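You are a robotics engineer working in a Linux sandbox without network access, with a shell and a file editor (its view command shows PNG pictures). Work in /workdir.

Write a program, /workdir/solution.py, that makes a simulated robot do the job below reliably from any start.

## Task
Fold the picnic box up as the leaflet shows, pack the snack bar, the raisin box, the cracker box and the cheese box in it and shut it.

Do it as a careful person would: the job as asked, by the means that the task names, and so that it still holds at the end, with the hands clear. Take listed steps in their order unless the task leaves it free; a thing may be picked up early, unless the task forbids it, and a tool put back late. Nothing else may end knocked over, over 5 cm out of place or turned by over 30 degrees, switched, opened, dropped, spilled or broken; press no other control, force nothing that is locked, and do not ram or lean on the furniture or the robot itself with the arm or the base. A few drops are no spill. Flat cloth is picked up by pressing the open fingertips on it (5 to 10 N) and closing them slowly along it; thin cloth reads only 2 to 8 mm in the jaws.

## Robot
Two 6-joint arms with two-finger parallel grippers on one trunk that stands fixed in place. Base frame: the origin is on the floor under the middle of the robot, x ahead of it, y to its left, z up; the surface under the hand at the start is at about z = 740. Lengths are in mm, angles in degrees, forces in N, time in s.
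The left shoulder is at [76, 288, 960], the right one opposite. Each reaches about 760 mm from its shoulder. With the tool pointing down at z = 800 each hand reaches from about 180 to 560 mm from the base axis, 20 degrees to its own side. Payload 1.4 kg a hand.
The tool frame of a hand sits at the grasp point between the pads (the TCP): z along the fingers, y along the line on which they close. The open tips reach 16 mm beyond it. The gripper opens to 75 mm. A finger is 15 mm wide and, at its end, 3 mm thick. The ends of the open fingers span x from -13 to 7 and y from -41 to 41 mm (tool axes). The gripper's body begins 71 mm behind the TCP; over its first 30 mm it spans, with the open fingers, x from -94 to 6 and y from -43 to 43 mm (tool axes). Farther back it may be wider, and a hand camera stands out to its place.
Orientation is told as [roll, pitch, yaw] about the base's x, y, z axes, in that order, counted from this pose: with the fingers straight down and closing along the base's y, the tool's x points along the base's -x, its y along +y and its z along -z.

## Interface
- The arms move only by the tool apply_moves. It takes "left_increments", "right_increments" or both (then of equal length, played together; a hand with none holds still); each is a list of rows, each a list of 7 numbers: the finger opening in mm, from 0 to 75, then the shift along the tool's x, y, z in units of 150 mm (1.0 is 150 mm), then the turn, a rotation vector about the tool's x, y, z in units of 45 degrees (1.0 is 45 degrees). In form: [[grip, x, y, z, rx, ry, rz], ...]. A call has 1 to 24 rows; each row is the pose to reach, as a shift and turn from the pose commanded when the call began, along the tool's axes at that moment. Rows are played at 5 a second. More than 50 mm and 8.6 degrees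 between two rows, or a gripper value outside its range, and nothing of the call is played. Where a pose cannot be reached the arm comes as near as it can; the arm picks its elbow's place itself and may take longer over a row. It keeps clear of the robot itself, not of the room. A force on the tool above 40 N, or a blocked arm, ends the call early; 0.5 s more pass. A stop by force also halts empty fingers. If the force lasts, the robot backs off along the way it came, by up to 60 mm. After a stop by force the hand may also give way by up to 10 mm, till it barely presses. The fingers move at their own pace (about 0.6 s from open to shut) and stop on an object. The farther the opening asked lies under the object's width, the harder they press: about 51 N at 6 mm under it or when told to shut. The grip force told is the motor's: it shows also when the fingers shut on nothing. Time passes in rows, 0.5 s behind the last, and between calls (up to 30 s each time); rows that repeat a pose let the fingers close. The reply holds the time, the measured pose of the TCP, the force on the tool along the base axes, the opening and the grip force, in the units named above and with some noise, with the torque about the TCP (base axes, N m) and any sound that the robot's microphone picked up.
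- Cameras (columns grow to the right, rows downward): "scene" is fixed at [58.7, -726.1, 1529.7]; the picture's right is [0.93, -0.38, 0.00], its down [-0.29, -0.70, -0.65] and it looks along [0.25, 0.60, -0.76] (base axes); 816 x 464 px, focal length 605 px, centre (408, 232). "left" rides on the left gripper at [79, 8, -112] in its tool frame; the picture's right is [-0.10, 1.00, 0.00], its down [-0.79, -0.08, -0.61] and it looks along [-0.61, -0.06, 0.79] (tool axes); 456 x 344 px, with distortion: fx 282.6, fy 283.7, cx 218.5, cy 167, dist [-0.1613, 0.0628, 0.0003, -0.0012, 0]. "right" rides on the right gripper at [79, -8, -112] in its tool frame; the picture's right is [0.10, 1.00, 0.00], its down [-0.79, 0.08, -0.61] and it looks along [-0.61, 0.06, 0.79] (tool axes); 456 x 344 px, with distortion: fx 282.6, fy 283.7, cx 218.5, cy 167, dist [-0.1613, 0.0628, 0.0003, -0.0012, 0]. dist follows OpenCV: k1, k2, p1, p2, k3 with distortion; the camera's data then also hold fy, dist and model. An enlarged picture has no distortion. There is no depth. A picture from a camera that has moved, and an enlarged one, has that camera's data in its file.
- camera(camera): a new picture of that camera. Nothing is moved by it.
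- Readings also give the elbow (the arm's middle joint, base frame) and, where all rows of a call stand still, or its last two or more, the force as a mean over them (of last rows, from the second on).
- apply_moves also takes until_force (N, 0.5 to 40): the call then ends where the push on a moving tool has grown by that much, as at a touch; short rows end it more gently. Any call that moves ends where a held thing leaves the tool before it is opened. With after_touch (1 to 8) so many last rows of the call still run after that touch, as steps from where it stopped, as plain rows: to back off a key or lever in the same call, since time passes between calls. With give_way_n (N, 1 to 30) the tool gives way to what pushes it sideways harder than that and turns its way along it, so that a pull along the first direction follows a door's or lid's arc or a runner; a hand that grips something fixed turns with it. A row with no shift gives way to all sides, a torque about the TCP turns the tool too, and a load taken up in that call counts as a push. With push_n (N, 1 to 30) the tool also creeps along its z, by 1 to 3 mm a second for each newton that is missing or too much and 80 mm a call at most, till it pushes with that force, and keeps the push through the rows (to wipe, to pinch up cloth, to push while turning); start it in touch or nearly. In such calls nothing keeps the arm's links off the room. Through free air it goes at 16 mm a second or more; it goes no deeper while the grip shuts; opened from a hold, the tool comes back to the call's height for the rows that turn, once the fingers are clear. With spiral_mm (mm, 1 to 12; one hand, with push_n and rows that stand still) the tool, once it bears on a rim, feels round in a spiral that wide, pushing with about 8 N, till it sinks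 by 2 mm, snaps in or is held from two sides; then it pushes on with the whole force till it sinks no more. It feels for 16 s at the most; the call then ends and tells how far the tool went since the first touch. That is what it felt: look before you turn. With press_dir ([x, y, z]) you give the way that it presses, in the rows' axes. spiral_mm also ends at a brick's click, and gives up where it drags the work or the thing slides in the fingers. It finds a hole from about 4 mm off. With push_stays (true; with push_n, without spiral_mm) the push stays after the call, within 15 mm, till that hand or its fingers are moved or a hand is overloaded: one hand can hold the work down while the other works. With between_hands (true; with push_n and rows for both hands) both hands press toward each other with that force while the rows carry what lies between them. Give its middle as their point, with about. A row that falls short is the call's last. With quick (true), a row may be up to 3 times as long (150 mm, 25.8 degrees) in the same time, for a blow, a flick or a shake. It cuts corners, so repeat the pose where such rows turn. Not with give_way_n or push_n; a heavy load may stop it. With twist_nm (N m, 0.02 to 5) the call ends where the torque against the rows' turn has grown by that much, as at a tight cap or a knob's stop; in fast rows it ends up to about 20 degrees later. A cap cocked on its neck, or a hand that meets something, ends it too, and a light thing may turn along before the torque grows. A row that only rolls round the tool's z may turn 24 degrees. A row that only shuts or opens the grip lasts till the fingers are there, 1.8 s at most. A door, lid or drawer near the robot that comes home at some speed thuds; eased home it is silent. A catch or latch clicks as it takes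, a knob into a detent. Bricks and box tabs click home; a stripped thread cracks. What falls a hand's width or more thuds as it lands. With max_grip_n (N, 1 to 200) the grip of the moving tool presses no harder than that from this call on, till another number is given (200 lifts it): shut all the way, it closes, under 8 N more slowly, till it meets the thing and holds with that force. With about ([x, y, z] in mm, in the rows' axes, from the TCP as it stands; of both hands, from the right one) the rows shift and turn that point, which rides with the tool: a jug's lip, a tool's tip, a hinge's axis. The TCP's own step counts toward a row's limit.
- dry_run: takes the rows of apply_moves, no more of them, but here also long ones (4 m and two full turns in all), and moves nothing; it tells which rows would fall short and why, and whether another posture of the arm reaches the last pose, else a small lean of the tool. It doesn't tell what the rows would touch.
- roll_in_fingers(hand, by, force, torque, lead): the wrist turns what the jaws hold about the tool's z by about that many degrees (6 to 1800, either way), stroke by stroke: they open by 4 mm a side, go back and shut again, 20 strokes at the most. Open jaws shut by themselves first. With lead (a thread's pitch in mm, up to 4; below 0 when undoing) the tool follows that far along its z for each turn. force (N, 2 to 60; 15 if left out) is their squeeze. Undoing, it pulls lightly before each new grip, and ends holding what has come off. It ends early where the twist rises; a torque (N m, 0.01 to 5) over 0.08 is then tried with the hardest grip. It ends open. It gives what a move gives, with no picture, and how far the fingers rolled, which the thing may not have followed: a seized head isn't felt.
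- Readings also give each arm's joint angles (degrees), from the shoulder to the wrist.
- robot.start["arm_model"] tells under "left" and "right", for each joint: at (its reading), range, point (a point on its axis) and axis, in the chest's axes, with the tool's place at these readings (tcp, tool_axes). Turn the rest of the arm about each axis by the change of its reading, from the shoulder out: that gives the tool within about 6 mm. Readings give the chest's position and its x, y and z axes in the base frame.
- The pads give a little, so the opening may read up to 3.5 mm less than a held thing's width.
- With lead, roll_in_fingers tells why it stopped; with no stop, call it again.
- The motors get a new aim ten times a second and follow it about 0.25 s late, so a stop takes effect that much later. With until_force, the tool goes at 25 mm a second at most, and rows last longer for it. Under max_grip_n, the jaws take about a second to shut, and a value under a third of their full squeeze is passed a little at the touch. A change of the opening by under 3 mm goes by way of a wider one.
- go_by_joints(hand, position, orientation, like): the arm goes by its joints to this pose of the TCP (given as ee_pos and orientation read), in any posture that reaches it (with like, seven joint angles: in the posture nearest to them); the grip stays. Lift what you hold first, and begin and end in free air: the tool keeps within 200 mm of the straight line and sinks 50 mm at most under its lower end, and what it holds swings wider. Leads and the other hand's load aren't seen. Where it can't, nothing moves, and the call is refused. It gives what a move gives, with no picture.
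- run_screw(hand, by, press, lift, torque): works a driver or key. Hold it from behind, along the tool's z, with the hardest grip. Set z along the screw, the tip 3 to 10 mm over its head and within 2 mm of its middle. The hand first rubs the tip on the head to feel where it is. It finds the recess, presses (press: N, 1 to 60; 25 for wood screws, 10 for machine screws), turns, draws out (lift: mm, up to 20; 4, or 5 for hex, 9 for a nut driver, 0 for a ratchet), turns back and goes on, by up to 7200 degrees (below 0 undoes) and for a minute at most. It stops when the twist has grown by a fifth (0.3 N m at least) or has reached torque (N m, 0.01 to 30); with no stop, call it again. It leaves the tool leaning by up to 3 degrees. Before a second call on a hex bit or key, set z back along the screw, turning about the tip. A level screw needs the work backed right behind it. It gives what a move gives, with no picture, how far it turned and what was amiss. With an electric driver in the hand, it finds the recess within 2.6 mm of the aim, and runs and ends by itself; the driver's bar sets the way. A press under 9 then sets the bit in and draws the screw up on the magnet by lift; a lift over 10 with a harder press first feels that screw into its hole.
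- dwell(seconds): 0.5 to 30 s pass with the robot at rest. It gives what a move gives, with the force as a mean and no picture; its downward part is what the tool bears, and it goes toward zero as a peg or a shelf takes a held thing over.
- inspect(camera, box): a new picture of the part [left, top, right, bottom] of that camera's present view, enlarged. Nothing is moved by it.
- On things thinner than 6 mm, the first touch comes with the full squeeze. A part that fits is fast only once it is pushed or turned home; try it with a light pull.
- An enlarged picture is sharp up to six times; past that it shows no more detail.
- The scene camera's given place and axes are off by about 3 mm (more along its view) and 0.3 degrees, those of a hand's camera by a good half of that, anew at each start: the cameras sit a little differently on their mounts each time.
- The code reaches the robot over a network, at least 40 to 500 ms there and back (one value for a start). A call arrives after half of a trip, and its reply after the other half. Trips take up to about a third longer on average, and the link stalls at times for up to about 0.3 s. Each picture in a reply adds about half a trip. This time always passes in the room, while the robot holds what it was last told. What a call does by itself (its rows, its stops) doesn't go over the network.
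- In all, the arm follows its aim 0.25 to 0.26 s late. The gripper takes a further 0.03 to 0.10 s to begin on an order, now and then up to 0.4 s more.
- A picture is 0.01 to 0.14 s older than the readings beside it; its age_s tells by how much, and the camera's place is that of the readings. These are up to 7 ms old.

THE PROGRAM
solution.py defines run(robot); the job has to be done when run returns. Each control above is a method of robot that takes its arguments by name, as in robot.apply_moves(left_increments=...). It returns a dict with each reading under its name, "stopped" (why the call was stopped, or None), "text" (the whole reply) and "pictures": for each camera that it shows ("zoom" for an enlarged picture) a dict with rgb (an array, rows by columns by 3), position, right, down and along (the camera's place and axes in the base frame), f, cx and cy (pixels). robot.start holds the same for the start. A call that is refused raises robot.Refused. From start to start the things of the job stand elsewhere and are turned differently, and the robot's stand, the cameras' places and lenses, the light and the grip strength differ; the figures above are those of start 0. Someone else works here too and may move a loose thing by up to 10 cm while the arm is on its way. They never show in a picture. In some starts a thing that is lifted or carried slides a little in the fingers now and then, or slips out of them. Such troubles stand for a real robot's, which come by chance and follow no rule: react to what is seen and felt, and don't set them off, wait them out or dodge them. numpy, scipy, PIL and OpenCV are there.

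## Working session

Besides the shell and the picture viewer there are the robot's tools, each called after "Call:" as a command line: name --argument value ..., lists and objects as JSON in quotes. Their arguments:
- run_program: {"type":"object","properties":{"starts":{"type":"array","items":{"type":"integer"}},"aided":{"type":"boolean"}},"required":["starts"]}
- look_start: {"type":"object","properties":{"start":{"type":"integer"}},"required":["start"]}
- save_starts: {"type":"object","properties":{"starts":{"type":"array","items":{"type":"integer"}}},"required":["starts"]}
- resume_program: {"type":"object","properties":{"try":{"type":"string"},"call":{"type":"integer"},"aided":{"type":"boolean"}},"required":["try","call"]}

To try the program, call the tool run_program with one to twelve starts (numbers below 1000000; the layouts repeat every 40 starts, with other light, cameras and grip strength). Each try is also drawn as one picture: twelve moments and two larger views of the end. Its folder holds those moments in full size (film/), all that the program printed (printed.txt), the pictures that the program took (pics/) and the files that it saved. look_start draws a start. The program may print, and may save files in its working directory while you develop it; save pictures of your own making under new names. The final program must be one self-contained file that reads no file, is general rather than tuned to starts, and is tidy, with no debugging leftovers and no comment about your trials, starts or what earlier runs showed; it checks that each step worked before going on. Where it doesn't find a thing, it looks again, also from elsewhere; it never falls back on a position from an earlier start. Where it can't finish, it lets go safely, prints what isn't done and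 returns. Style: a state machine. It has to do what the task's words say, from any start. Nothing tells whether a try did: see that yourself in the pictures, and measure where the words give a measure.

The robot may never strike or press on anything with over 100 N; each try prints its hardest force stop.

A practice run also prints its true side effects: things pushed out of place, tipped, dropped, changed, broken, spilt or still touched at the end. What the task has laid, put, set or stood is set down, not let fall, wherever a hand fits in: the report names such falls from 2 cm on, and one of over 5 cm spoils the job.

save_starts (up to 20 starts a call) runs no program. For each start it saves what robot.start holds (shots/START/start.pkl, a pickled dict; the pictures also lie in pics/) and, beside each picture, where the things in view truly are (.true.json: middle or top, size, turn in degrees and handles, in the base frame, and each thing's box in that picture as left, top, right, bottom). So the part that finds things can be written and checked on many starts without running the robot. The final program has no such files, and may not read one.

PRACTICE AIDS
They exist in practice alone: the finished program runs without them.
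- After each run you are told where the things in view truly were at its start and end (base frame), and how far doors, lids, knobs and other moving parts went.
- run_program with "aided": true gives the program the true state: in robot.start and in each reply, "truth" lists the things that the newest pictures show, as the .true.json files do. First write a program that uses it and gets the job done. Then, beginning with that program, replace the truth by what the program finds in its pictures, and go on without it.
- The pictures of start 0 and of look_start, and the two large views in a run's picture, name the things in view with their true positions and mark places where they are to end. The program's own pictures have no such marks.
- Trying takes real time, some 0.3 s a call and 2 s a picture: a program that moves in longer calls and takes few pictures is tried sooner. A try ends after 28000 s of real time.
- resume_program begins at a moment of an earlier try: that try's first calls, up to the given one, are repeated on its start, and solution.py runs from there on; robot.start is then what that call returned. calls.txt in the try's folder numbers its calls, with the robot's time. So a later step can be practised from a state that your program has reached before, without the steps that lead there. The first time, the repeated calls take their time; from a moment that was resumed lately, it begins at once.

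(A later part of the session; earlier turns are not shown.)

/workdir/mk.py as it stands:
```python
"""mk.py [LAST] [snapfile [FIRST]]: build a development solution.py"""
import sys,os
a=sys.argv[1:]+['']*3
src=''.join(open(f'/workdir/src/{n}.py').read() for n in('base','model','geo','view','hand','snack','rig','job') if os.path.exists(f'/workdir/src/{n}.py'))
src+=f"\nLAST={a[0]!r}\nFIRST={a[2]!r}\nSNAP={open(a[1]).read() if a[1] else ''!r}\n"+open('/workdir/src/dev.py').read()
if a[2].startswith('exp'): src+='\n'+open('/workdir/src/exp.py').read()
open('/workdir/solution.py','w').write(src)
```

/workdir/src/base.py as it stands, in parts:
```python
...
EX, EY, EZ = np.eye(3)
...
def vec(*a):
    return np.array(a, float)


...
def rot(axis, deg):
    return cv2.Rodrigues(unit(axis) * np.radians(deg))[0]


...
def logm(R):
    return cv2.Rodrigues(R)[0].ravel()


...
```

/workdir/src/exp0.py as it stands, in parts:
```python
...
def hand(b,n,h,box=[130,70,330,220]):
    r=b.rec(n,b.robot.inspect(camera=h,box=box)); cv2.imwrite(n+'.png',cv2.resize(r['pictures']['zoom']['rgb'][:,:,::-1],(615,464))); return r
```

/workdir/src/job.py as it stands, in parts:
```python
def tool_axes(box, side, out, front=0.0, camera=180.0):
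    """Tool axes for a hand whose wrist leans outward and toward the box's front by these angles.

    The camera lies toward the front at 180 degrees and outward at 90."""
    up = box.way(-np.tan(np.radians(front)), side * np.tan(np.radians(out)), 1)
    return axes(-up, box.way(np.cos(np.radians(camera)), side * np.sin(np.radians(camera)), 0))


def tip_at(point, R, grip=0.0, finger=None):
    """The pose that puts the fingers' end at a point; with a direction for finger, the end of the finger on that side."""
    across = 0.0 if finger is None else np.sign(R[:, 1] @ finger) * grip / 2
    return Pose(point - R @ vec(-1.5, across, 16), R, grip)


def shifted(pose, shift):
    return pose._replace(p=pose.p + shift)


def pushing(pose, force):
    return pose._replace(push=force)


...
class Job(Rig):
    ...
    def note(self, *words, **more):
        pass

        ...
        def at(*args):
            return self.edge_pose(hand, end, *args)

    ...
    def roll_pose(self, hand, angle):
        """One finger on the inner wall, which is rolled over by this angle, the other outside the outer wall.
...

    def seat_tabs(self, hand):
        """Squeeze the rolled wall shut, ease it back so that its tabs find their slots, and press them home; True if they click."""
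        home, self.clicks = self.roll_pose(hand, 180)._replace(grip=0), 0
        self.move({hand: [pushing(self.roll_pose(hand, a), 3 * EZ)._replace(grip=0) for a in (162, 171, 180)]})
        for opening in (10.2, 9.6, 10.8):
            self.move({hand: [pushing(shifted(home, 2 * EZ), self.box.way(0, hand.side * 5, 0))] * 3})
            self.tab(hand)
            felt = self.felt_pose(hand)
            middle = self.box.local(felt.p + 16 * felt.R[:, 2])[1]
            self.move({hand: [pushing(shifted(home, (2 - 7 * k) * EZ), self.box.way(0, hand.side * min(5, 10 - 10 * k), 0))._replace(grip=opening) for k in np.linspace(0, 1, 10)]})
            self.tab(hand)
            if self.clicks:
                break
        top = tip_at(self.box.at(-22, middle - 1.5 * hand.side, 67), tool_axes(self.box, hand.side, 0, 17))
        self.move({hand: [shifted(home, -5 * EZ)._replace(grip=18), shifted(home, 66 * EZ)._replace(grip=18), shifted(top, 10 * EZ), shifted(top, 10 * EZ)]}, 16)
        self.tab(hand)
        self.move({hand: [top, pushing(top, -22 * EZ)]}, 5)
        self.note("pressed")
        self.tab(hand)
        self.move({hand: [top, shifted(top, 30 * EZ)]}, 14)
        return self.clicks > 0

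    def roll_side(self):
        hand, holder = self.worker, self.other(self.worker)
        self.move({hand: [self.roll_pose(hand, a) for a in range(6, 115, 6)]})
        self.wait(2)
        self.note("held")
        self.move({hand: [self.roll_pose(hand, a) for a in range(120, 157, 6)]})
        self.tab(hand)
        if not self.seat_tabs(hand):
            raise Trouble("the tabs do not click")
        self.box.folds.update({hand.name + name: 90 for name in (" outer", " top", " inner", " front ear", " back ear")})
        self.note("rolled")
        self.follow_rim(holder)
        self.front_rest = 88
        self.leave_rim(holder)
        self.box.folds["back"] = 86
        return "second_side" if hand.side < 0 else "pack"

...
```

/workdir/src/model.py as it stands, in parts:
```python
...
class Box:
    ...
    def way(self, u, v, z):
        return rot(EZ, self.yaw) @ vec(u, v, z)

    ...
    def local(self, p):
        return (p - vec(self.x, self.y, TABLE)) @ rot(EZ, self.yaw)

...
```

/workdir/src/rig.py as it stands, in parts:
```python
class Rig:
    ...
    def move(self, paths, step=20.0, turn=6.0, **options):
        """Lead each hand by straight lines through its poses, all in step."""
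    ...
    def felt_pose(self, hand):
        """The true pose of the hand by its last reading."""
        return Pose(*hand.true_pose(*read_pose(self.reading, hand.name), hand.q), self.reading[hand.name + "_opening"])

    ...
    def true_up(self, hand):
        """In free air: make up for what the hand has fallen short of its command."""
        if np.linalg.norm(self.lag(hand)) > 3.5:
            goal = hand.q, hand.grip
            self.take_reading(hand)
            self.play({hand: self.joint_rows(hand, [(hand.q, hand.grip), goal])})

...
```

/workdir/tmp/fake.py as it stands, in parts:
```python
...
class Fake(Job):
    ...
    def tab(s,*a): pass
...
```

View /workdir/start0/pics/000_scene.png

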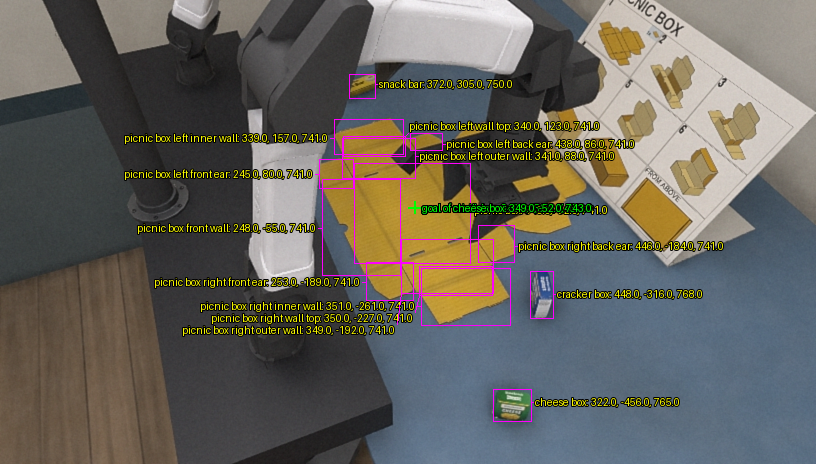

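```bash
cd /workdir; python3 - <<'E'
s=open('src/job.py').read()
a=s.index('    def seat_tabs'); b=s.index('    def roll_side')
s=s[:a]+'''    def seat_tabs(self, hand, opening=9.0):
        """Squeeze the rolled wall shut, ease the grip so that its tabs sink into their slots, and press them home; True if they click."""
        home, self.clicks = self.roll_pose(hand, 180)._replace(grip=0), 0
        self.move({hand: [pushing(self.roll_pose(hand, a), 3 * EZ)._replace(grip=0) for a in (162, 171, 180)] + [shifted(home, 3 * EZ)] * 4})
        self.tab(hand)
        self.move({hand: [pushing(shifted(home, (3 - 8 * k) * EZ), -8 * k * EZ)._replace(grip=opening) for k in np.linspace(0, 1, 10)]})
        self.tab(hand)
        felt = self.felt_pose(hand)
        middle = self.box.local(felt.p + 16 * felt.R[:, 2])[1]
        top = tip_at(self.box.at(-14, middle - 2.5 * hand.side, 67), tool_axes(self.box, hand.side, 0, 12, 90), 30)
        self.move({hand: [shifted(home, -5 * EZ)._replace(grip=18), shifted(home, 70 * EZ)._replace(grip=18), shifted(top, 14 * EZ), shifted(top, 14 * EZ)]}, 16, 8)
        self.true_up(hand)
        self.tab(hand)
        self.move({hand: [top, pushing(top, -22 * EZ)]}, 5)
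        self.note("pressed")
        self.tab(hand)
        self.move({hand: [top, shifted(top, 30 * EZ)]}, 14)
        return self.clicks > 0

'''+s[b:]
open('src/job.py','w').write(s)
E
cat tmp/fake.py; V=1 python3 tmp/fake.py "[36]" clear_table 2>&1 | tail -40
```

```text
"""kinematic dry run: fake.py starts [first_state]"""
import sys,os,pickle,json,time
exec(''.join(open(f'/workdir/src/{n}.py').read() for n in('base','model','geo','view','hand','snack','rig','job') if os.path.exists(f'/workdir/src/{n}.py')))
VERBOSE=os.environ.get('V')
sys.path.insert(0,'/workdir/tmp');from s1 import truth
class FakeRobot:
    class Refused(Exception): pass
    def __init__(s,S): s.start=S; s.t=0; s.P={h:read_pose(S,h) for h in HANDS}; s.n=0; s.g={h:75. for h in HANDS}
    def reading(s):
        r={'stopped':None,'heard':'click'}
        for h in HANDS: r.update({h+'_ee_pos':s.P[h][0],h+'_orientation':Rot.from_matrix(s.P[h][1]@DOWN).as_euler('xyz',degrees=True),h+'_wrist_force':[0,0,0],h+'_wrist_torque':[0,0,0],h+'_opening':s.g[h],h+'_finger_force':0})
        return r
    def apply_moves(s,**k):
        for h in HANDS:
            rows=k.get(h+'_increments')
            if rows:
                p0,R0=s.P[h];a=(p0,R0);n=len(rows);assert n<=24
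                for r in rows:
                    b=(p0+R0@np.array(r[1:4])*150,R0@expm(np.radians(np.array(r[4:])*45)));assert np.linalg.norm(b[0]-a[0])<50 and np.degrees(np.linalg.norm(logm(a[1].T@b[1])))<8.6;a=b
                s.P[h]=a;s.g[h]=r[0]
        s.t+=n*.2+.8;s.n+=1;return s.reading()
    def dwell(s,seconds): s.t+=seconds+.3;return s.reading()
class Fake(Job):
    def look(s,h,true=True): s.pics+=1;return None
    def measure(s,*a,**k): pass
    def note(s,*a,**k):
        if a[0] in('park','pack') and (a[2]<8 or VERBOSE): print('    ',a[0],a[1],round(a[2],1),*[np.round(x).astype(int) for x in a[3:]])
    def zoom(s,*a): pass
    def tab(s,*a): pass
    def find_snacks(s):
        if not s.snacks: s.snacks={n:Snack(n,*t['centre'][:2],t['yaw']) for n,t in s.T.items() if n in SNACKS}
    def tipshot(s,*a): pass
    def touch(s,h,p): s.move({h:[p]})
    def locate(s,*f): pass
    def force(s,h): return -h.pose().push
    def play(s,rows,**o):
        n=max(len(r) for r in rows.values())
        for i in range(0,n,2):
            st={h:(rows[h][min(i,len(rows[h])-1)] if h in rows else (h.q,h.grip)) for h in s.hands}
            for h in rows:
                q,g=st[h];ob=s.other(h).balls(*st[s.other(h)]);r=s.room(h,q,g,ob);b=h.balls(q,g)
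                c=card_gaps(b,s.box);s.hit|={h.name[0]+':'+NAMES[j]+'%d'%(c[j]//3*3) for j in np.flatnonzero(c<0) if NAMES[j] in('lid','tuck','back','left wing','right wing')}
                s.low=np.minimum(s.low,[r[2],min(r[3]+30,gap(b[:17],ob),gap(b,ob[:17])),(b[:33,2]-b[:33,3]).min()-740,r[5]]);s.lim=np.minimum(s.lim,np.minimum(q-h.arm.lo,h.arm.hi-q))
        return super().play(rows,**o)
def make(k):
    S=pickle.load(open(f'/workdir/shots/{k}/start.pkl','rb'));T=truth(k)
    J=Fake(FakeRobot(S));b=T['picnic box'];J.box=Box(b['centre'][0],b['centre'][1],b['yaw']+90);J.pics=0;J.T=T
    for h in J.hands:
        def wrap(h=h,f=h.command):
            def c(p,R,q):
                o=f(p,R,q)
                if q is not h.arm.q0: J.miss=max(J.miss,o[3])
                return o
            h.command=c
        wrap()
    J.worker=J.hands[int(J.box.y<0)];J.low=np.full(4,999.);J.lim=np.full(6,999.);J.miss=0;J.hit=set()
    return J
def go(J,state,last='done',show=True):
    while state not in(last,'done'):
        J.low=np.full(4,999.);J.lim=np.full(6,999.);J.miss=0;J.hit=set();t=J.robot.t;c=time.time()
        try: nxt=getattr(J,state)()
        except Trouble as e: nxt='done';print('  TROUBLE',state,e)
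        bad=J.low[0]<42 or J.low[1]<55 or J.low[2]<6 or J.low[3]<15 or J.miss>6
        if show or bad: print(f'  {state:14s} t{J.robot.t-t:4.0f} cpu{time.time()-c:3.0f} stand/arm/table/leaf',J.low.round().astype(int),'lim',J.lim.round().astype(int),'miss',round(J.miss,1),'BAD' if bad else '',*sorted(J.hit))
        state=nxt
if __name__=='__main__':
    for k in eval(sys.argv[1]):
        J=make(k);print(k,round(J.box.x),round(J.box.y),round(J.box.yaw));go(J,sys.argv[2],sys.argv[3] if len(sys.argv)>3 else 'done',len(eval(sys.argv[1]))<4)
36 418 38 -3
     park cheese box 18.6 [ 0 20  0] [ 500 -460  165]
     park raisin box 18.6 [ 0 20  0] [500 460 195]
     park cracker box 18.5 [180  20   0] [ 385 -460  -15]
     park snack bar 12.8 [180  35   0] [385 460  45]
  clear_table    t  53 cpu  4 stand/arm/table/leaf [101 199  43 500] lim [105  44  37   7  54  52] miss 0.0 
  square_up      t  14 cpu  1 stand/arm/table/leaf [ 75 118  70 500] lim [124  72  42  47  72  31] miss 0.0 
  raise_back     t  21 cpu  1 stand/arm/table/leaf [ 94  56  66 500] lim [131  73  54  40  67  35] miss 0.0 
  crease_back    t  48 cpu  2 stand/arm/table/leaf [ 88 113  16 500] lim [119  55  26  25  24  20] miss 0.0  l:back-3 l:lid-6 r:right wing-12 r:right wing-3 r:right wing-6 r:right wing-9
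  raise_front    t  20 cpu  1 stand/arm/table/leaf [158  90  42 500] lim [124  69  52  15  24  27] miss 0.0 
  crease_front   t  36 cpu  1 stand/arm/table/leaf [ 90 152   7 500] lim [126  51  25  11  28  20] miss 0.0 
  first_ears     t  42 cpu  2 stand/arm/table/leaf [ 47 101  40 500] lim [125  79  29  32  30  20] miss 0.0 
  second_ears    t  37 cpu  1 stand/arm/table/leaf [ 70 101  40 500] lim [132  79  37  47  33  20] miss 0.0 
  first_side     t  16 cpu  1 stand/arm/table/leaf [116 156  30 500] lim [131  63  43  34  36  27] miss 0.0 
  roll_side      t  27 cpu  0 stand/arm/table/leaf [ 84  27  82 500] lim [129  82  40  44  47  60] miss 0.0 BAD
  second_side    t  22 cpu  2 stand/arm/table/leaf [ 89  62  30 500] lim [123  66  41  32  37  60] miss 0.0 
  roll_side      t  27 cpu  0 stand/arm/table/leaf [ 53  23  83 500] lim [129  89  34  48  45  66] miss 0.0 BAD
     pack snack bar 17.6 [180   8   0]
     pack cracker box 16.7 [180  40   8]
     pack cheese box 15.5 [ 0 40  7]
     pack raisin box 16.8 [ 0 40  6]
  pack           t  82 cpu  7 stand/arm/table/leaf [ 55  81  47 500] lim [107  67  27   1  56  51] miss 0.0 
  first_wing     t  24 cpu  1 stand/arm/table/leaf [116 170 106 500] lim [121  70  59  11  20  17] miss 0.0  l:tuck-3 l:tuck-6 r:right wing-6
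  second_wing    t  34 cpu  1 stand/arm/table/leaf [ 64 170 106 500] lim [122  68  11   3  20  23] miss 4.0  l:left wing-6 r:right wing-3 r:tuck-3 r:tuck-6
  shut_lid       t  31 cpu  1 stand/arm/table/leaf [ 40 243 110 500] lim [108  66  33  21  44  40] miss 0.0 BAD r:tuck-3 r:tuck-6 r:tuck-9
```

```bash
cd /workdir; sed -i 's/self.box.at(-14, middle - 2.5 \* hand.side, 67), tool_axes(self.box, hand.side, 0, 12, 90), 30)/self.box.at(5, middle - 1.5 * hand.side, 67), tool_axes(self.box, hand.side, 14, 5, 90), 30)/' src/job.py; V=1 python3 tmp/fake.py "[36]" clear_table pack 2>&1 | tail -4
```

```text
  first_side     t  16 cpu  1 stand/arm/table/leaf [116 156  30 500] lim [131  63  43  34  36  27] miss 0.0 
  roll_side      t  27 cpu  0 stand/arm/table/leaf [ 84  67  82 500] lim [134  82  40  45  47  59] miss 0.0  r:lid-3 r:right wing-3 r:tuck-12 r:tuck-3 r:tuck-9
  second_side    t  20 cpu  1 stand/arm/table/leaf [ 89  94  30 500] lim [123  66  41  32  37  60] miss 0.0 
  roll_side      t  27 cpu  0 stand/arm/table/leaf [ 53  64  83 500] lim [130  89  34  49  45  58] miss 0.0 
```

```bash
cd /workdir; sed -i 's/self.box.at(5, middle - 1.5 \* hand.side, 67), tool_axes(self.box, hand.side, 14, 5, 90), 30)/self.box.at(0, middle - 1.5 * hand.side, 67), tool_axes(self.box, hand.side, 20, 9, 90), 14)/' src/job.py; V=1 python3 tmp/fake.py "[36]" clear_table pack 2>&1 | tail -4
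```

```text
  first_side     t  16 cpu  1 stand/arm/table/leaf [116 156  30 500] lim [131  63  43  34  36  27] miss 0.0 
  roll_side      t  27 cpu  0 stand/arm/table/leaf [ 84  69  82 500] lim [134  82  40  52  47  58] miss 0.0 
  second_side    t  20 cpu  1 stand/arm/table/leaf [ 89 101  30 500] lim [123  66  41  32  37  60] miss 0.0 
  roll_side      t  27 cpu  0 stand/arm/table/leaf [ 53  67  83 500] lim [130  89  34  55  45  57] miss 0.0 
```

```bash
cd /workdir; sed -i 's/self.box.at(0, middle - 1.5 \* hand.side, 67), tool_axes(self.box, hand.side, 20, 9, 90), 14)/self.box.at(-14, middle - 3 * hand.side, 67), tool_axes(self.box, hand.side, 0, 14), 4)/; s/self.move({hand: \[top, pushing(top, -22 \* EZ)\]}, 5)/self.move({hand: [top, pushing(top, self.box.way(0, -hand.side, -22))]}, 5)/' src/job.py; V=1 python3 tmp/fake.py "[36]" clear_table pack 2>&1 | tail -4; python3 mk.py done runs/048_start36/snap_first_side_166.txt
```

```text
  first_side     t  16 cpu  1 stand/arm/table/leaf [116 156  30 500] lim [131  63  43  34  36  27] miss 0.0 
  roll_side      t  25 cpu  0 stand/arm/table/leaf [ 84  69  82 500] lim [134  82  40  45  47  60] miss 0.0  r:lid-3 r:right wing-3 r:tuck-3 r:tuck-6
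  second_side    t  20 cpu  1 stand/arm/table/leaf [ 89 117  30 500] lim [123  66  41  32  37  60] miss 0.0 
  roll_side      t  25 cpu  0 stand/arm/table/leaf [ 53  67  83 500] lim [130  89  34  49  45  66] miss 0.0 
```

Call:
resume_program --try "048_start36" --call 166 --aided true

```text
start 36: the program ran to its end; ended at 408 s after 41 calls; force stops 0; side effects: picnic front is still touched; picture: runs/056_start36/film.png
truly, at the start (base frame, mm): picnic box middle [418.0, 38.0, 741.0], turned -93.0 degrees; snack bar middle [623.0, 368.0, 750.0], turned 67.0 degrees; picnic box inside top [422.0, 38.0, 743.0], turned -93.0 degrees; raisin box middle [390.0, 379.0, 768.0], turned -180.0 degrees; cracker box middle [508.0, -349.0, 768.0], turned -51.0 degrees; cheese box middle [389.0, -328.0, 765.0], turned 152.0 degrees; picnic box left outer wall middle [425.0, 178.0, 741.0], turned to 0.0 degrees (shut 90.0, open 0.0); picnic box left wall top middle [427.0, 212.0, 741.0], turned to 0.0 degrees (shut 90.0, open 0.0); picnic box left front ear middle [328.0, 177.0, 741.0], turned to -0.0 degrees (shut 90.0, open 0.0); picnic box left inner wall middle [429.0, 247.0, 741.0], turned to 0.0 degrees (shut 90.0, open 0.0); picnic box left back ear middle [522.0, 168.0, 741.0], turned to 0.0 degrees (shut 90.0, open 0.0); picnic box front wall middle [321.0, 43.0, 741.0], turned to 0.0 degrees (shut 90.0, open 0.0); picnic box right front ear middle [315.0, -92.0, 741.0], turned to -0.0 degrees (shut 90.0, open 0.0); picnic box back wall middle [516.0, 33.0, 741.0], turned to -0.0 degrees (shut 90.0, open 0.0); picnic box right outer wall middle [411.0, -102.0, 741.0], turned to 0.0 degrees (shut 90.0, open 0.0); picnic box right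 wall top middle [409.0, -137.0, 741.0], turned to 0.0 degrees (shut 90.0, open 0.0)
truly, at the end (base frame, mm): picnic box middle [412.0, -7.0, 742.0], turned -92.0 degrees; snack bar middle [381.0, 461.0, 750.0], turned 45.0 degrees; picnic box inside top [416.0, -7.0, 743.0], turned -92.0 degrees; raisin box middle [503.0, 467.0, 768.0], turned -165.0 degrees; cracker box middle [393.0, -453.0, 768.0], turned -15.0 degrees; cheese box middle [505.0, -455.0, 765.0], turned 164.0 degrees; picnic box left wall top middle [415.0, 98.0, 806.0], turned to 69.6 degrees (shut 90.0, open 0.0); picnic box right front ear middle [371.0, -110.0, 773.0], turned to 89.6 degrees (shut 90.0, open 0.0); picnic box front wall middle [344.0, -4.0, 773.0], turned to 87.3 degrees (shut 90.0, open 0.0); picnic box left inner wall middle [415.0, 94.0, 776.0], turned to 108.7 degrees (shut 90.0, open 0.0); picnic box left front ear middle [377.0, 100.0, 773.0], turned to 89.6 degrees (shut 90.0, open 0.0); picnic box right inner wall middle [409.0, -108.0, 773.0], turned to 88.2 degrees (shut 90.0, open 0.0); picnic box left outer wall middle [415.0, 102.0, 773.0], turned to 89.8 degrees (shut 90.0, open 0.0); picnic box right wall top middle [409.0, -112.0, 804.0], turned to 91.2 degrees (shut 90.0, open 0.0); picnic box right outer wall middle [409.0, -115.0, 773.0], turned to 89.5 degrees (shut 90.0, open 0.0); picnic box left back ear middle [453.0, 97.0, 773.0], turned to 89.6 degrees (shut 90.0, open 0.0)
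truly, parts that move: picnic box left outer wall turns from 90 (shut) to 0 (open) degrees: 0 at the start, 0 to 90 on the way, 89.8 at the end; picnic box left wall top turns from 90 (shut) to 0 (open) degrees: 0 at the start, 0 to 98.1 on the way, 69.6 at the end; picnic box left front ear turns from 90 (shut) to 0 (open) degrees: -0 at the start, -0 to 89.6 on the way, 89.6 at the end; picnic box left inner wall turns from 90 (shut) to 0 (open) degrees: 0 at the start, 0 to 109.9 on the way, 108.7 at the end; picnic box left back ear turns from 90 (shut) to 0 (open) degrees: 0 at the start, 0 to 96.5 on the way, 89.6 at the end; picnic box front wall turns from 90 (shut) to 0 (open) degrees: 0 at the start, 0 to 87.7 on the way, 87.3 at the end; picnic box right front ear turns from 90 (shut) to 0 (open) degrees: -0 at the start, -0 to 89.8 on the way, 89.6 at the end; picnic box back wall turns from 90 (shut) to 0 (open) degrees: -0 at the start, -0 to 86.1 on the way, 86.1 at the end

179 tab 90.1 69.7 110.4 [101.8   3.2] open 8.6 47.5 [-1, -1, 0]
   ! 180 click, click
180 tab 90.1 80.9 99.5 [101.8   1.9] open 9.3 7.1 [-1, -1, 8]
181 tab 89.6 80.7 98.5 [100.5   2. ] open 4.6 0.1 [-2, 0, 0]
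182 pressed tip [-18, -105, 63] d [-4, -1, -4] a 0 F [0, 0, 27] H 13 | 411 -4 -2 RT91 LFE88 RFE90 RI88 RO90 fr88 RBE90 LBE75 ba86
182 tab 90.2 91.2 88.2 [100.6   0.6] open 4.6 0.1 [0, 0, 27]
183 rolled tip [-14, -105, 95] d [0, 0, -2] a 0 F [0, 0, -1] H 15 | 411 -4 -2 LFE88 RT91 fr88 RFE90 RI88 RO90 RBE90 LBE75
183 follow [407.3, -6.0, -2.3] tip [-14, -105, 95] d [0, 0, -2] a 0 F [0, 0, -1] H 15 | 411 -4 -2 LFE88 RT91 fr88 RFE90 RI88 RO90 RBE90 LBE75
== second_side 186 t 367.4
190 rim 2.5 tip [-67, -59, 38] d [0, -1, -1] a 0 F [1, 1, 13] H 1 | 411 -4 -2 RFE90 fr88 RI88 RT91 RO90 RBE90 ba86 LFE88
192 measure 23 est 410.2 -10.9 -1.9 {} sd [1.8, 1.1, 0.4] | 411 -4 -2 RFE90 fr88 RI88 RT91 RO90 RBE90 ba86
193 lifted tip [-22, 259, 8] d [0, 1, 0] a 0 F [-2, 0, 1] H -2 | 409 -9 -2 tilt 1 RFE90 fr88 RI88 RT91 RO90 RBE90 ba86
194 in tip [-22, 228, 20] d [0, 2, -2] a 0 F [1, 1, -1] H -2 | 409 -9 -2 tilt 2 RFE90 fr87 LT2 RI88 RT91 RO90 LO5 RBE90 LFE88 LBE75
195 under tip [-21, 227, 26] d [1, 2, -2] a 0 F [0, 1, -3] H 13 | 412 -7 -2 LI6 RFE90 fr88 LT6 RI88 RT91 RO90 LO10 RBE90 LFE88 LBE75
195 follow [409.1, -10.9, -1.7] tip [-21, 227, 26] d [1, 2, -2] a 0 F [0, 1, -3] H 13 | 412 -7 -2 LI6 RFE90 fr88 LT6 RI88 RT91 RO90 LO10 RBE90 LFE88 LBE75
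197 half tip [-22, 175, 87] d [0, 0, 1] a 0 F [2, 1, -1] H 11 | 412 -7 -2 LI8 RFE90 LT8 fr88 RI88 RT91 RO90 LO46 LFE88 RBE90 LBE82
198 follow [408.9, -10.8, -1.8] tip [-22, 111, 111] d [0, -2, 1] a 0 F [4, 0, 0] H 12 | 412 -7 -2 LI6 RFE90 LT7 fr88 RI88 RT91 RO90 LFE89 LO83 LBE89
199 upright tip [-23, 111, 111] d [-1, -2, 1] a 0 F [2, 0, 0] H 16 | 412 -7 -2 LI6 RFE90 LT7 fr88 RI88 RT91 RO90 LFE89 LO83 LBE89
== roll_side 199 t 386.7
201 held tip [-23, 99, 46] d [-1, 2, -3] a 0 F [0, 0, 7] H 15 | 412 -7 -2 LFE89 LT89 LO87 LI33 RFE90 fr88 LBE91 RI88 RT91 RO90 RBE90
202 tab 88.9 98.1 56.8 [74.4  6.5] open 31.5 0.5 [-3, 0, 2]
203 tab 90.0 70.2 109.9 [101.8   3.1] open 8.6 47.5 [3, -3, 4]
204 tab 89.9 69.5 109.1 [100.2   3.2] open 10.4 9.0 [0, 0, 10]
205 tab 89.9 69.4 109.0 [100.    3.3] open 4.8 0.0 [-3, 1, 0]
206 pressed tip [-19, 100, 62] d [-5, 1, -5] a 0 F [-1, 2, 25] H 14 | 412 -7 -2 LT70 LI109 LFE90 RFE90 LO90 fr87 LBE90 RI88 RT91 RO90
206 tab 89.8 69.8 108.6 [99.9  3.2] open 4.8 0.8 [-1, 2, 25]
TROUBLE the tabs do not click
```

```bash
cd /workdir; python3 - <<'E'
s=open('src/job.py').read()
a=s.index('    def seat_tabs'); b=s.index('    def roll_side')
s=s[:a]+'''    def seat_tabs(self, hand):
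        """Squeeze the rolled wall shut, ease the grip so that its tabs sink into their slots, and press them home; True if they click."""
        home, self.clicks = self.roll_pose(hand, 180)._replace(grip=0), 0
        self.move({hand: [pushing(self.roll_pose(hand, a), 3 * EZ)._replace(grip=0) for a in (162, 171, 180)] + [shifted(home, 3 * EZ)] * 4})
        felt = self.felt_pose(hand)
        middle = self.box.local(felt.p + felt.R @ vec(-1.5, 0, 16))[1]
        home = tip_at(self.box.at(-22, middle, 15), rot(self.box.way(hand.side, 0, 0), 1.5) @ felt.R)
        self.note("squeezed", middle, np.degrees(logm(felt.R @ self.roll_pose(hand, 180).R.T)))
        for opening in (8.5, 7.3, 9.2):
            self.tab(hand)
            self.move({hand: [pushing(shifted(home, (3 - 8 * k) * EZ), self.box.way(0, 1.5 * hand.side, -k * (78 - 8 * opening)))._replace(grip=opening)
                              for k in np.linspace(0, 1, 10)]})
            self.tab(hand)
            if self.clicks:
                break
            self.move({hand: [home._replace(grip=13), shifted(home, 4 * EZ)._replace(grip=13)] + [shifted(home, 3 * EZ)] * 4})
        top = tip_at(self.box.at(-17, middle - 3 * hand.side, 67), tool_axes(self.box, hand.side, 0, 17), 4)
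        self.move({hand: [home._replace(grip=18), shifted(home, 66 * EZ)._replace(grip=18), shifted(top, 12 * EZ), shifted(top, 12 * EZ)]}, 16, 8)
        self.true_up(hand)
        self.move({hand: [top, pushing(top, self.box.way(0, -hand.side, -24))]}, 5)
        self.note("pressed")
        self.tab(hand)
        self.move({hand: [top, shifted(top, 30 * EZ)]}, 14)
        return self.clicks > 0

'''+s[b:]
open('src/job.py','w').write(s)
E
python3 - <<'E'
import numpy as np,cv2
r=lambda a,d:cv2.Rodrigues(np.array(a,float)*np.radians(d))[0]
print(r([1,0,0],1.5)@[0,0,1], 'left hand: wrist direction should go to -y (inward)')
E
ls runs/056_start36/ | head -30; python3 mk.py done runs/056_start36/snap_second_side_186.txt
```

```text
[ 0.         -0.02617695  0.99965732] left hand: wrist direction should go to -y (inward)
calls.txt
film
film.png
log.pkl
m168.pkl
m192.pkl
pics
printed.txt
snap_first_side_166.txt
snap_roll_side_175.txt
snap_roll_side_199.txt
snap_second_side_186.txt
solution.py
z168a.png
z192a.png
```

```bash
cd /workdir; python3 mk.py done runs/048_start36/snap_first_side_166.txt
```

```text
(no output)
```

Call:
resume_program --try "048_start36" --call 166 --aided true

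```text
start 36: the program ran to its end; ended at 595 s after 124 calls; force stops 0; side effects: none; picture: runs/057_start36/film.png
truly, at the start (base frame, mm): picnic box middle [418.0, 38.0, 741.0], turned -93.0 degrees; snack bar middle [623.0, 368.0, 750.0], turned 67.0 degrees; picnic box inside top [422.0, 38.0, 743.0], turned -93.0 degrees; raisin box middle [390.0, 379.0, 768.0], turned -180.0 degrees; cracker box middle [508.0, -349.0, 768.0], turned -51.0 degrees; cheese box middle [389.0, -328.0, 765.0], turned 152.0 degrees; picnic box left outer wall middle [425.0, 178.0, 741.0], turned to 0.0 degrees (shut 90.0, open 0.0); picnic box left wall top middle [427.0, 212.0, 741.0], turned to 0.0 degrees (shut 90.0, open 0.0); picnic box left front ear middle [328.0, 177.0, 741.0], turned to -0.0 degrees (shut 90.0, open 0.0); picnic box left inner wall middle [429.0, 247.0, 741.0], turned to 0.0 degrees (shut 90.0, open 0.0); picnic box left back ear middle [522.0, 168.0, 741.0], turned to 0.0 degrees (shut 90.0, open 0.0); picnic box front wall middle [321.0, 43.0, 741.0], turned to 0.0 degrees (shut 90.0, open 0.0); picnic box right front ear middle [315.0, -92.0, 741.0], turned to -0.0 degrees (shut 90.0, open 0.0); picnic box back wall middle [516.0, 33.0, 741.0], turned to -0.0 degrees (shut 90.0, open 0.0); picnic box right outer wall middle [411.0, -102.0, 741.0], turned to 0.0 degrees (shut 90.0, open 0.0); picnic box right wall top middle [409.0, -137.0, 741.0], turned to 0.0 degrees (shut 90.0, open 0.0)
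truly, at the end (base frame, mm): picnic box middle [438.0, -2.0, 741.0], turned -88.0 degrees; snack bar middle [406.0, 6.0, 753.0], turned -89.0 degrees; cracker box middle [464.0, -3.0, 771.0], turned 1.0 degrees; cheese box middle [462.0, -55.0, 768.0], turned -179.0 degrees; picnic box tuck flap middle [372.0, -4.0, 885.0], turned to 18.1 degrees (shut 90.0, open 0.0); picnic box lid middle [452.0, -2.0, 841.0], turned to 56.9 degrees (shut 90.0, open 0.0); picnic box front wall middle [369.0, -4.0, 773.0], turned to 85.4 degrees (shut 90.0, open 0.0); picnic box right lid wing middle [440.0, -99.0, 822.0], turned to 90.9 degrees (shut 90.0, open 0.0); picnic box right wall top middle [441.0, -107.0, 804.0], turned to 93.1 degrees (shut 90.0, open 0.0); picnic box left lid wing middle [435.0, 94.0, 822.0], turned to 90.7 degrees (shut 90.0, open 0.0); picnic box right inner wall middle [441.0, -104.0, 773.0], turned to 86.2 degrees (shut 90.0, open 0.0); picnic box right outer wall middle [441.0, -111.0, 773.0], turned to 89.6 degrees (shut 90.0, open 0.0); picnic box left wall top middle [435.0, 103.0, 804.0], turned to 92.5 degrees (shut 90.0, open 0.0); picnic box left front ear middle [396.0, 102.0, 774.0], turned to 89.5 degrees (shut 90.0, open 0.0); picnic box right back ear middle [478.0, -106.0, 772.0], turned to 89.6 degrees (shut 90.0, open 0.0); picnic box left inner wall middle [435.0, 99.0, 773.0], turned to 86.9 degrees (shut 90.0, open 0.0)
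truly, parts that move: picnic box left outer wall turns from 90 (shut) to 0 (open) degrees: 0 at the start, 0 to 90.4 on the way, 89.5 at the end; picnic box left wall top turns from 90 (shut) to 0 (open) degrees: 0 at the start, 0 to 98.2 on the way, 92.5 at the end; picnic box left front ear turns from 90 (shut) to 0 (open) degrees: -0 at the start, -0 to 90 on the way, 89.5 at the end; picnic box left inner wall turns from 90 (shut) to 0 (open) degrees: 0 at the start, 0 to 110.8 on the way, 86.9 at the end; picnic box left back ear turns from 90 (shut) to 0 (open) degrees: 0 at the start, 0 to 96.3 on the way, 89.6 at the end; picnic box front wall turns from 90 (shut) to 0 (open) degrees: 0 at the start, 0 to 87.9 on the way, 85.4 at the end; picnic box right front ear turns from 90 (shut) to 0 (open) degrees: -0 at the start, -0 to 90 on the way, 89.5 at the end; picnic box back wall turns from 90 (shut) to 0 (open) degrees: -0 at the start, -0 to 88.2 on the way, 88.2 at the end
 RW91 RT93 RBE90 RO90 RI86 RFE90 ba87 LT93
== second_wing 261 t 527.4
265 tuck held 2.1 tip [128, 140, 142] d [1, 1, 0] a 0 F [7, 1, 0] H 6 | 409 -4 -1 RW91 li-3 LBE90 LT93 LO90 LI87 RT93 ba87 RBE90
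266 wing 80 47.9 tip [62, 108, 146] d [2, 0, -1] a 0 F [-1, 2, 0] H 7 | 406 -6 0 LW74 RW91 LT93 LBE90 li-3 LO90 LI87 LFE90 ba87 RT93
267 wing 160 18.1 tip [66, 60, 144] d [-3, 2, -2] a 1 F [2, 2, 0] H 4 | 407 -5 0 LW159 li-3 RW91 LT93 LBE90 LI87 ba87 LO90 LFE90 RT93
268 creased tip [66, 60, 144] d [-3, 2, -3] a 1 F [0, 1, 0] H 5 | 407 -5 -1 LW159 li-3 RW91 LT93 LBE90 LI87 ba87 LO90 LFE90 RT93
269 wing in tip [62, 149, 166] d [0, 0, 0] a 0 F [-3, -2, 0] H 6 | 407 -5 -1 LW91 RW91 li-3 LT93 LBE90 LO90 LI87 LFE90 RT93 RBE90
272 tuck creased tip [52, -62, 195] d [-3, 0, 1] a 1 F [-2, 0, 5] H 0 | 409 -4 -1 tilt 3 RW91 tu92 RT93 RBE90 RI86 RO90 RFE90 ba87 LW91 fr86
276 left tuck tip [32, -107, 237] d [1, 0, 0] a 0 F [2, 1, 0] H 0 | 410 -2 -1 RW91 tu51 RT93 RBE90 RO90 RI86 RFE90 ba87 LW91 fr86
== shut_lid 276 t 562.0
278 corner 0 44.1 tip [72, -20, 226] d [-2, 0, 0] a 0 F [4, 1, 2] H 0 | 410 -2 -1 tu53 RW91 LW91 RT93 ba87 RBE90 RI86 RO90 LT93 RFE90
279 corner 1 52.1 tip [63, -20, 211] d [2, 0, -2] a 0 F [2, 0, 2] H 0 | 410 -2 -1 tu54 li9 RW91 LW91 RT93 ba87 RBE90 RI86 RO90 LT93 RFE90
280 corner 2 47.1 tip [31, -21, 189] d [-7, -1, -3] a 2 F [0, 0, 7] H 0 | 410 -2 -1 tu84 li20 RW91 LW91 RT93 ba88 RBE90 RI86 RO90 RFE90 LT93
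281 corner 3 39.9 tip [7, -24, 164] d [-15, -4, -7] a 4 F [-3, -1, 2] H 0 | 426 -3 2 tu72 li40 RW91 RT93 LW91 RI86 fr86 RO90 RFE90 ba88
282 corner 4 39.0 tip [-12, -23, 144] d [-7, -3, -5] a 2 F [3, 1, 3] H 0 | 430 -3 2 tu64 li54 RW91 RT93 fr86 RFE90 RI86 RO90 LW91 RBE90
283 corner 5 36.9 tip [-32, -23, 116] d [-3, -3, -3] a 1 F [0, 0, 3] H 0 | 432 -2 3 tu62 li67 fr86 RW91 RT93 RFE90 RI86 RO90 LW91 RBE90
284 corner 6 34.8 tip [-44, -22, 83] d [-3, -2, -4] a 0 F [-1, -2, 1] H 1 | 434 -2 3 tu58 fr86 li80 RFE90 RW91 RT93 RI86 RO90 LW91 LFE90
285 down tip [-60, -21, 58] d [5, -1, 4] a 1 F [-4, 0, 11] H 0 | 438 -2 2 tu24 fr86 li89 RFE90 RW91 RT93 RI86 RO90 LFE90 LW91
287 shut tip [-61, -22, 54] d [4, -2, -1] a 1 F [-1, 0, 13] H 0 | 438 -2 2 fr85 li91 RFE90 RW91 RT93 RI86 RO90 LFE90 RBE90
288 off tip [-61, -21, 160] d [1, -1, 0] a 0 F [0, 0, -3] H 0 | 438 -2 2 tu18 li57 fr85 RW91 RT93 RFE90 LW91 RI86 RO90 LT92
290 end tip [-61, -21, 160] d [1, -1, 0] a 0 F [0, 0, 0] H 0 | 438 -2 2 tu18 li57 fr85 RW91 RT93 RFE90 LW91 RI86 RO90 LT92 LFE90
== done 290 t 594.9
```

```bash
cd /workdir; cut -c1-200 runs/057_start36/printed.txt | sed -n 9,75p
```

```text
175 upright tip [-23, -111, 110] d [-1, 2, 0] a 0 F [-1, 0, 0] H 12 | 411 -4 -2 RI6 LFE88 RT6 fr88 RFE89 RO87 RBE89 LBE75
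== roll_side 175 t 343.3
177 held tip [-24, -106, 41] d [-2, -9, -8] a 2 F [1, 2, 3] H 12 | 411 -4 -2 RFE89 RT96 RO88 RI40 LFE88 RBE89 fr88 LBE75 ba86
178 tab 89.0 98.1 59.6 [77.2  5.1] open 30.0 1.5 [-3, -2, 1]
179 squeezed -106.4 [-0.4, -0.2, 0.1] tip [-21, -106, 17] d [1, -1, -1] a 0 F [-1, -2, 0] H 13 | 412 -3 -2 RFE90 RO90 RI112 RT68 LFE88 RBE90 fr87 LBE75 ba86
179 tab 90.1 68.5 111.6 [101.9   3.3] open 8.4 57.0 [-1, -2, 0]
180 tab 90.4 72.9 107.2 [101.7   2.8] open 8.9 30.7 [-3, -2, 27]
   ! 181 click, click
181 tab 90.4 79.6 100.8 [101.9   2. ] open 8.7 57.2 [2, 0, 0]
182 tab 90.4 79.7 100.7 [101.9   2. ] open 9.7 16.8 [0, 0, 18]
184 pressed tip [-22, -105, 62] d [-5, -2, -5] a 0 F [-1, 0, 27] H 12 | 411 -4 -2 RT95 LFE88 RFE90 RI86 RO90 fr88 RBE90 LBE75
184 tab 89.7 94.9 85.5 [101.8   0.2] open 3.2 0.1 [-1, 0, 27]
185 rolled tip [-18, -104, 95] d [-1, 0, -2] a 0 F [0, 0, -1] H 12 | 411 -4 -2 LFE88 RT94 fr88 RFE90 RI86 RO90 RBE90 LBE75
185 follow [408.7, -5.9, -2.3] tip [-18, -104, 95] d [-1, 0, -2] a 0 F [0, 0, -1] H 12 | 411 -4 -2 LFE88 RT94 fr88 RFE90 RI86 RO90 RBE90 LBE75
== second_side 188 t 372.8
192 rim 2.5 tip [-68, -61, 38] d [0, -3, -2] a 0 F [0, 0, 15] H 0 | 411 -4 -2 RFE90 fr88 RI86 RT94 RO90 RBE90 ba86
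194 measure 25 est 410.5 -11.9 -1.6 {} sd [1.7, 1.0, 0.4] | 411 -4 -2 RFE90 fr88 RI86 RT94 RO90 RBE90 ba86
195 lifted tip [-23, 260, 8] d [-1, 1, 0] a 0 F [0, 0, 0] H -2 | 409 -11 -2 tilt 1 RFE90 fr88 RI86 RT94 RO90 RBE90 ba86
196 in tip [-22, 228, 20] d [0, 2, -2] a 0 F [4, 1, -3] H -2 | 410 -12 -2 tilt 2 RFE90 fr87 RI86 RT94 RO90 LO4 RBE90 LFE88 LBE75
197 under tip [-22, 226, 27] d [0, 1, -1] a 0 F [2, 3, -2] H 10 | 412 -9 -1 LI6 RFE90 fr88 LT6 RI86 RT94 RO90 LO10 RBE90 LFE88 LBE75
197 follow [409.4, -12.1, -1.5] tip [-22, 226, 27] d [0, 1, -1] a 0 F [2, 3, -2] H 10 | 412 -9 -1 LI6 RFE90 fr88 LT6 RI86 RT94 RO90 LO10 RBE90 LFE88 LBE75
199 half tip [-22, 175, 87] d [0, 0, 1] a 0 F [5, 3, -1] H 12 | 412 -9 -1 LI9 RFE90 LT16 fr88 RI86 RT94 RO90 LO42 LFE88 RBE90 LBE81
200 follow [409.5, -12.1, -1.5] tip [-22, 111, 110] d [0, -1, 1] a 1 F [-1, 2, 0] H 12 | 412 -9 -1 LI6 RFE90 LT13 fr88 RI86 RT94 RO90 LFE89 LO80 LBE88
201 upright tip [-22, 111, 110] d [0, -1, 1] a 1 F [0, 1, -1] H 16 | 412 -9 -1 LI6 RFE90 LT13 fr88 RI86 RT94 RO90 LFE89 LO80 LBE88
== roll_side 201 t 392.4
203 held tip [-22, 97, 48] d [0, -1, -1] a 1 F [0, 0, 9] H 14 | 412 -9 -1 LT90 LFE89 LO87 LI24 RFE90 fr88 LBE95 RI86 RT94 RO90 RBE90
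204 tab 88.9 98.2 56.8 [74.5  6.4] open 31.7 0.3 [0, 0, 2]
205 squeezed 102.3 [-0.7, -0.5, 0.1] tip [-19, 102, 19] d [3, -3, 1] a 0 F [0, -2, 1] H 14 | 413 -9 -1 LFE90 LO90 LI111 LT69 RFE90 LBE90 fr87 RI86 RT93 RO90 RBE90
205 tab 90.0 69.3 110.8 [101.9   3.2] open 8.4 57.4 [0, -2, 1]
   ! 206 click, click
206 tab 90.1 81.2 99.1 [101.7   1.8] open 9.5 5.5 [0, 0, 8]
208 pressed tip [-21, 99, 61] d [-4, 0, -6] a 0 F [0, 1, 26] H 13 | 413 -7 -1 LT94 LFE90 RFE90 LI86 LO90 fr87 LBE90 RI86 RT93 RO90
208 tab 90.4 93.9 86.5 [101.8   0.3] open 3.8 0.1 [0, 1, 26]
209 rolled tip [-17, 100, 96] d [0, 0, -1] a 0 F [0, 0, -2] H 13 | 413 -7 -1 LT93 RFE90 fr87 LFE90 RI86 RT93 LI86 LO90 RO90 LBE90
209 follow [409.9, -11.0, -1.2] tip [-17, 100, 96] d [0, 0, -1] a 0 F [0, 0, -2] H 13 | 413 -7 -1 LT93 RFE90 fr87 LFE90 RI86 RT93 LI86 LO90 RO90 LBE90
== pack 212 t 416.1
snacks {'chee': (505, -455, 164), 'rais': (503, 467, -165), 'crac': (393, -453, -15), 'snac': (381, 461, 45)}
214 pack snack bar 17.6 (180, 8, np.float64(0.0)) tip [-110, 467, 142] d [-1, -1, -2] a 0 F [3, 0, 0] H -1 | 414 -7 -1 RT93 RFE90 RO90 RI86 RBE90 LFE90 LT93 LO90 LI86
218 picked snack bar (180, 8, np.float64(0.0)) 33.2 tip [-37, 473, 3] d [0, 0, -1] a 0 F [-1, 0, 0] H 0 | 414 -7 -1 LO90 LFE90 RT93 RFE90 LT93 LI86 RO90 LBE90 RI86
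221 placed 33.2 tip [-26, -3, 7] d [1, 0, 1] a 0 F [0, 0, 0] H 1 | 414 -7 -1 fr87 ba87 LFE90 LI86 LO90 RI86 RFE90 LT93 RO90 RT93 LBE90
223 pack cracker box 16.7 (180, 40, np.float64(7.8)) tip [-27, -3, 115] d [0, 1, -1] a 0 F [-3, 2, -1] H -1 | 409 -6 0 fr87 LT93 RT93 ba87 LI87 LFE90 LO90 RI86 RFE90
227 picked cracker box (180, 40, np.float64(7.8)) 21.5 tip [-6, -441, 25] d [0, 1, -1] a 0 F [1, 0, 0] H 0 | 409 -6 0 RO90 RFE90 RT93 RI86 RBE90 LT93 LFE90 LO90 LI87
230 placed 21.5 tip [24, 0, 28] d [-1, 0, 0] a 0 F [0, 0, 2] H 0 | 409 -6 0 ba87 fr87 RI86 LI87 RBE90 RT93 LBE90 RO90 LT93 LO90
232 pack cheese box 16.6 (0, 40, np.float64(6.8999999999999995)) tip [26, 1, 138] d [1, 1, -1] a 0 F [0, 0, -2] H 0 | 409 -6 0 ba87 LT93 RT93 fr87 LI87 RI86 LBE90
236 picked cheese box (0, 40, np.float64(6.8999999999999995)) 19.6 tip [107, -442, 19] d [1, 1, 0] a 0 F [1, -1, 1] H 0 | 409 -6 0 RBE90 RO90 RT93 RI86 RFE90 LT93 LFE90 LO90 LI87
239 placed 19.6 tip [25, -52, 22] d [-1, 0, 0] a 0 F [-1, -1, 2] H 0 | 409 -6 0 RI86 RBE90 RO90 RT93 RFE90 ba87 fr87 LI87 LBE90
241 pack raisin box 16.8 (0, 40, np.float64(6.3)) tip [26, -51, 131] d [0, 1, -2] a 0 F [0, 0, -2] H 0 | 409 -6 0 RT93 RI86 RBE90 RO90 ba87 RFE90 fr87 LT93
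245 picked raisin box (0, 40, np.float64(6.3)) 18.6 tip [85, 480, 26] d [-1, 0, 0] a 0 F [0, 0, 0] H 0 | 409 -6 0 RT93 RFE90 LBE90 RO90 LO90 LT93 RI86 LI87 RBE90
248 placed 18.6 tip [25, 53, 30] d [-1, 1, 2] a 0 F [-2, 1, 4] H 0 | 409 -6 0 LI87 LBE90 LO90 LT93 LFE90 ba87 fr87 RI86 RBE90
== first_wing 250 t 502.8
254 tuck held 2.1 tip [127, -138, 140] d [0, 1, -2] a 0 F [-5, 1, 0] H 5 | 410 -5 -1 li-3 RBE90 RT93 RO90 RI86 LT93 ba87 RFE90
255 wing 80 47.5 tip [62, -107, 146] d [2, 1, -1] a 0 F [4, -4, 0] H 9 | 407 -3 -2 RW74 RT93 RBE90 li-2 RO90 RI86 RFE90 ba87 LT93
256 wing 160 17.9 tip [66, -59, 143] d [-3, -1, -3] a 1 F [-5, -1, 0] H 6 | 408 -4 -2 RW160 li-3 RT93 RBE90 RI86 ba87 RO90 RFE90 LT93
257 creased tip [66, -59, 143] d [-3, -1, -3] a 1 F [-3, -1, 1] H 7 | 408 -4 -1 RW159 tu2 li-3 RT93 RBE90 RI86 ba87 RO90 RFE90 LT93
258 wing in tip [60, -148, 165] d [-1, 1, 0] a 0 F [-4, 1, 0] H 7 | 408 -4 -1 RW91 tu2 li-3 RT93 RBE90 RO90 RI86 RFE90 LT93 LBE90
261 left tuck tip [60, -148, 166] d [-1, 1, 0] a 0 F [-3, 1, 0] H 2 | 408 -4 -1 RW91 RT93 RBE90 RO90 RI86 RFE90 ba87 LT93
== second_wing 261 t 527.4
265 tuck held 2.1 tip [128, 140, 142] d [1, 1, 0] a 0 F [7, 1, 0] H 6 | 409 -4 -1 RW91 li-3 LBE90 LT93 LO90 LI87 RT93 ba87 RBE90
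266 wing 80 47.9 tip [62, 108, 146] d [2, 0, -1] a 0 F [-1, 2, 0] H 7 | 406 -6 0 LW74 RW91 LT93 LBE90 li-3 LO90 LI87 LFE90 ba87 RT93
267 wing 160 18.1 tip [66, 60, 144] d [-3, 2, -2] a 1 F [2, 2, 0] H 4 | 407 -5 0 LW159 li-3 RW91 LT93 LBE90 LI87 ba87 LO90 LFE90 RT93
268 creased tip [66, 60, 144] d [-3, 2, -3] a 1 F [0, 1, 0] H 5 | 407 -5 -1 LW159 li-3 RW91 LT93 LBE90 LI87 ba87 LO90 LFE90 RT93
269 wing in tip [62, 149, 166] d [0, 0, 0] a 0 F [-3, -2, 0] H 6 | 407 -5 -1 LW91 RW91 li-3 LT93 LBE90 LO90 LI87 LFE90 RT93 RBE90
272 tuck creased tip [52, -62, 195] d [-3, 0, 1] a 1 F [-2, 0, 5] H 0 | 409 -4 -1 tilt 3 RW91 tu92 RT93 RBE90 RI86 RO90 RFE90 ba87 LW91 fr86
276 left tuck tip [32, -107, 237] d [1, 0, 0] a 0 F [2, 1, 0] H 0 | 410 -2 -1 RW91 tu51 RT93 RBE90 RO90 RI86 RFE90 ba87 LW91 fr86
== shut_lid 276 t 562.0
278 corner 0 44.1 tip [72, -20, 226] d [-2, 0, 0] a 0 F [4, 1, 2] H 0 | 410 -2 -1 tu53 RW91 LW91 RT93 ba87 RBE90 RI86 RO90 LT93 RFE90
279 corner 1 52.1 tip [63, -20, 211] d [2, 0, -2] a 0 F [2, 0, 2] H 0 | 410 -2 -1 tu54 li9 RW91 LW91 RT93 ba87 RBE90 RI86 RO90 LT93 RFE90
```

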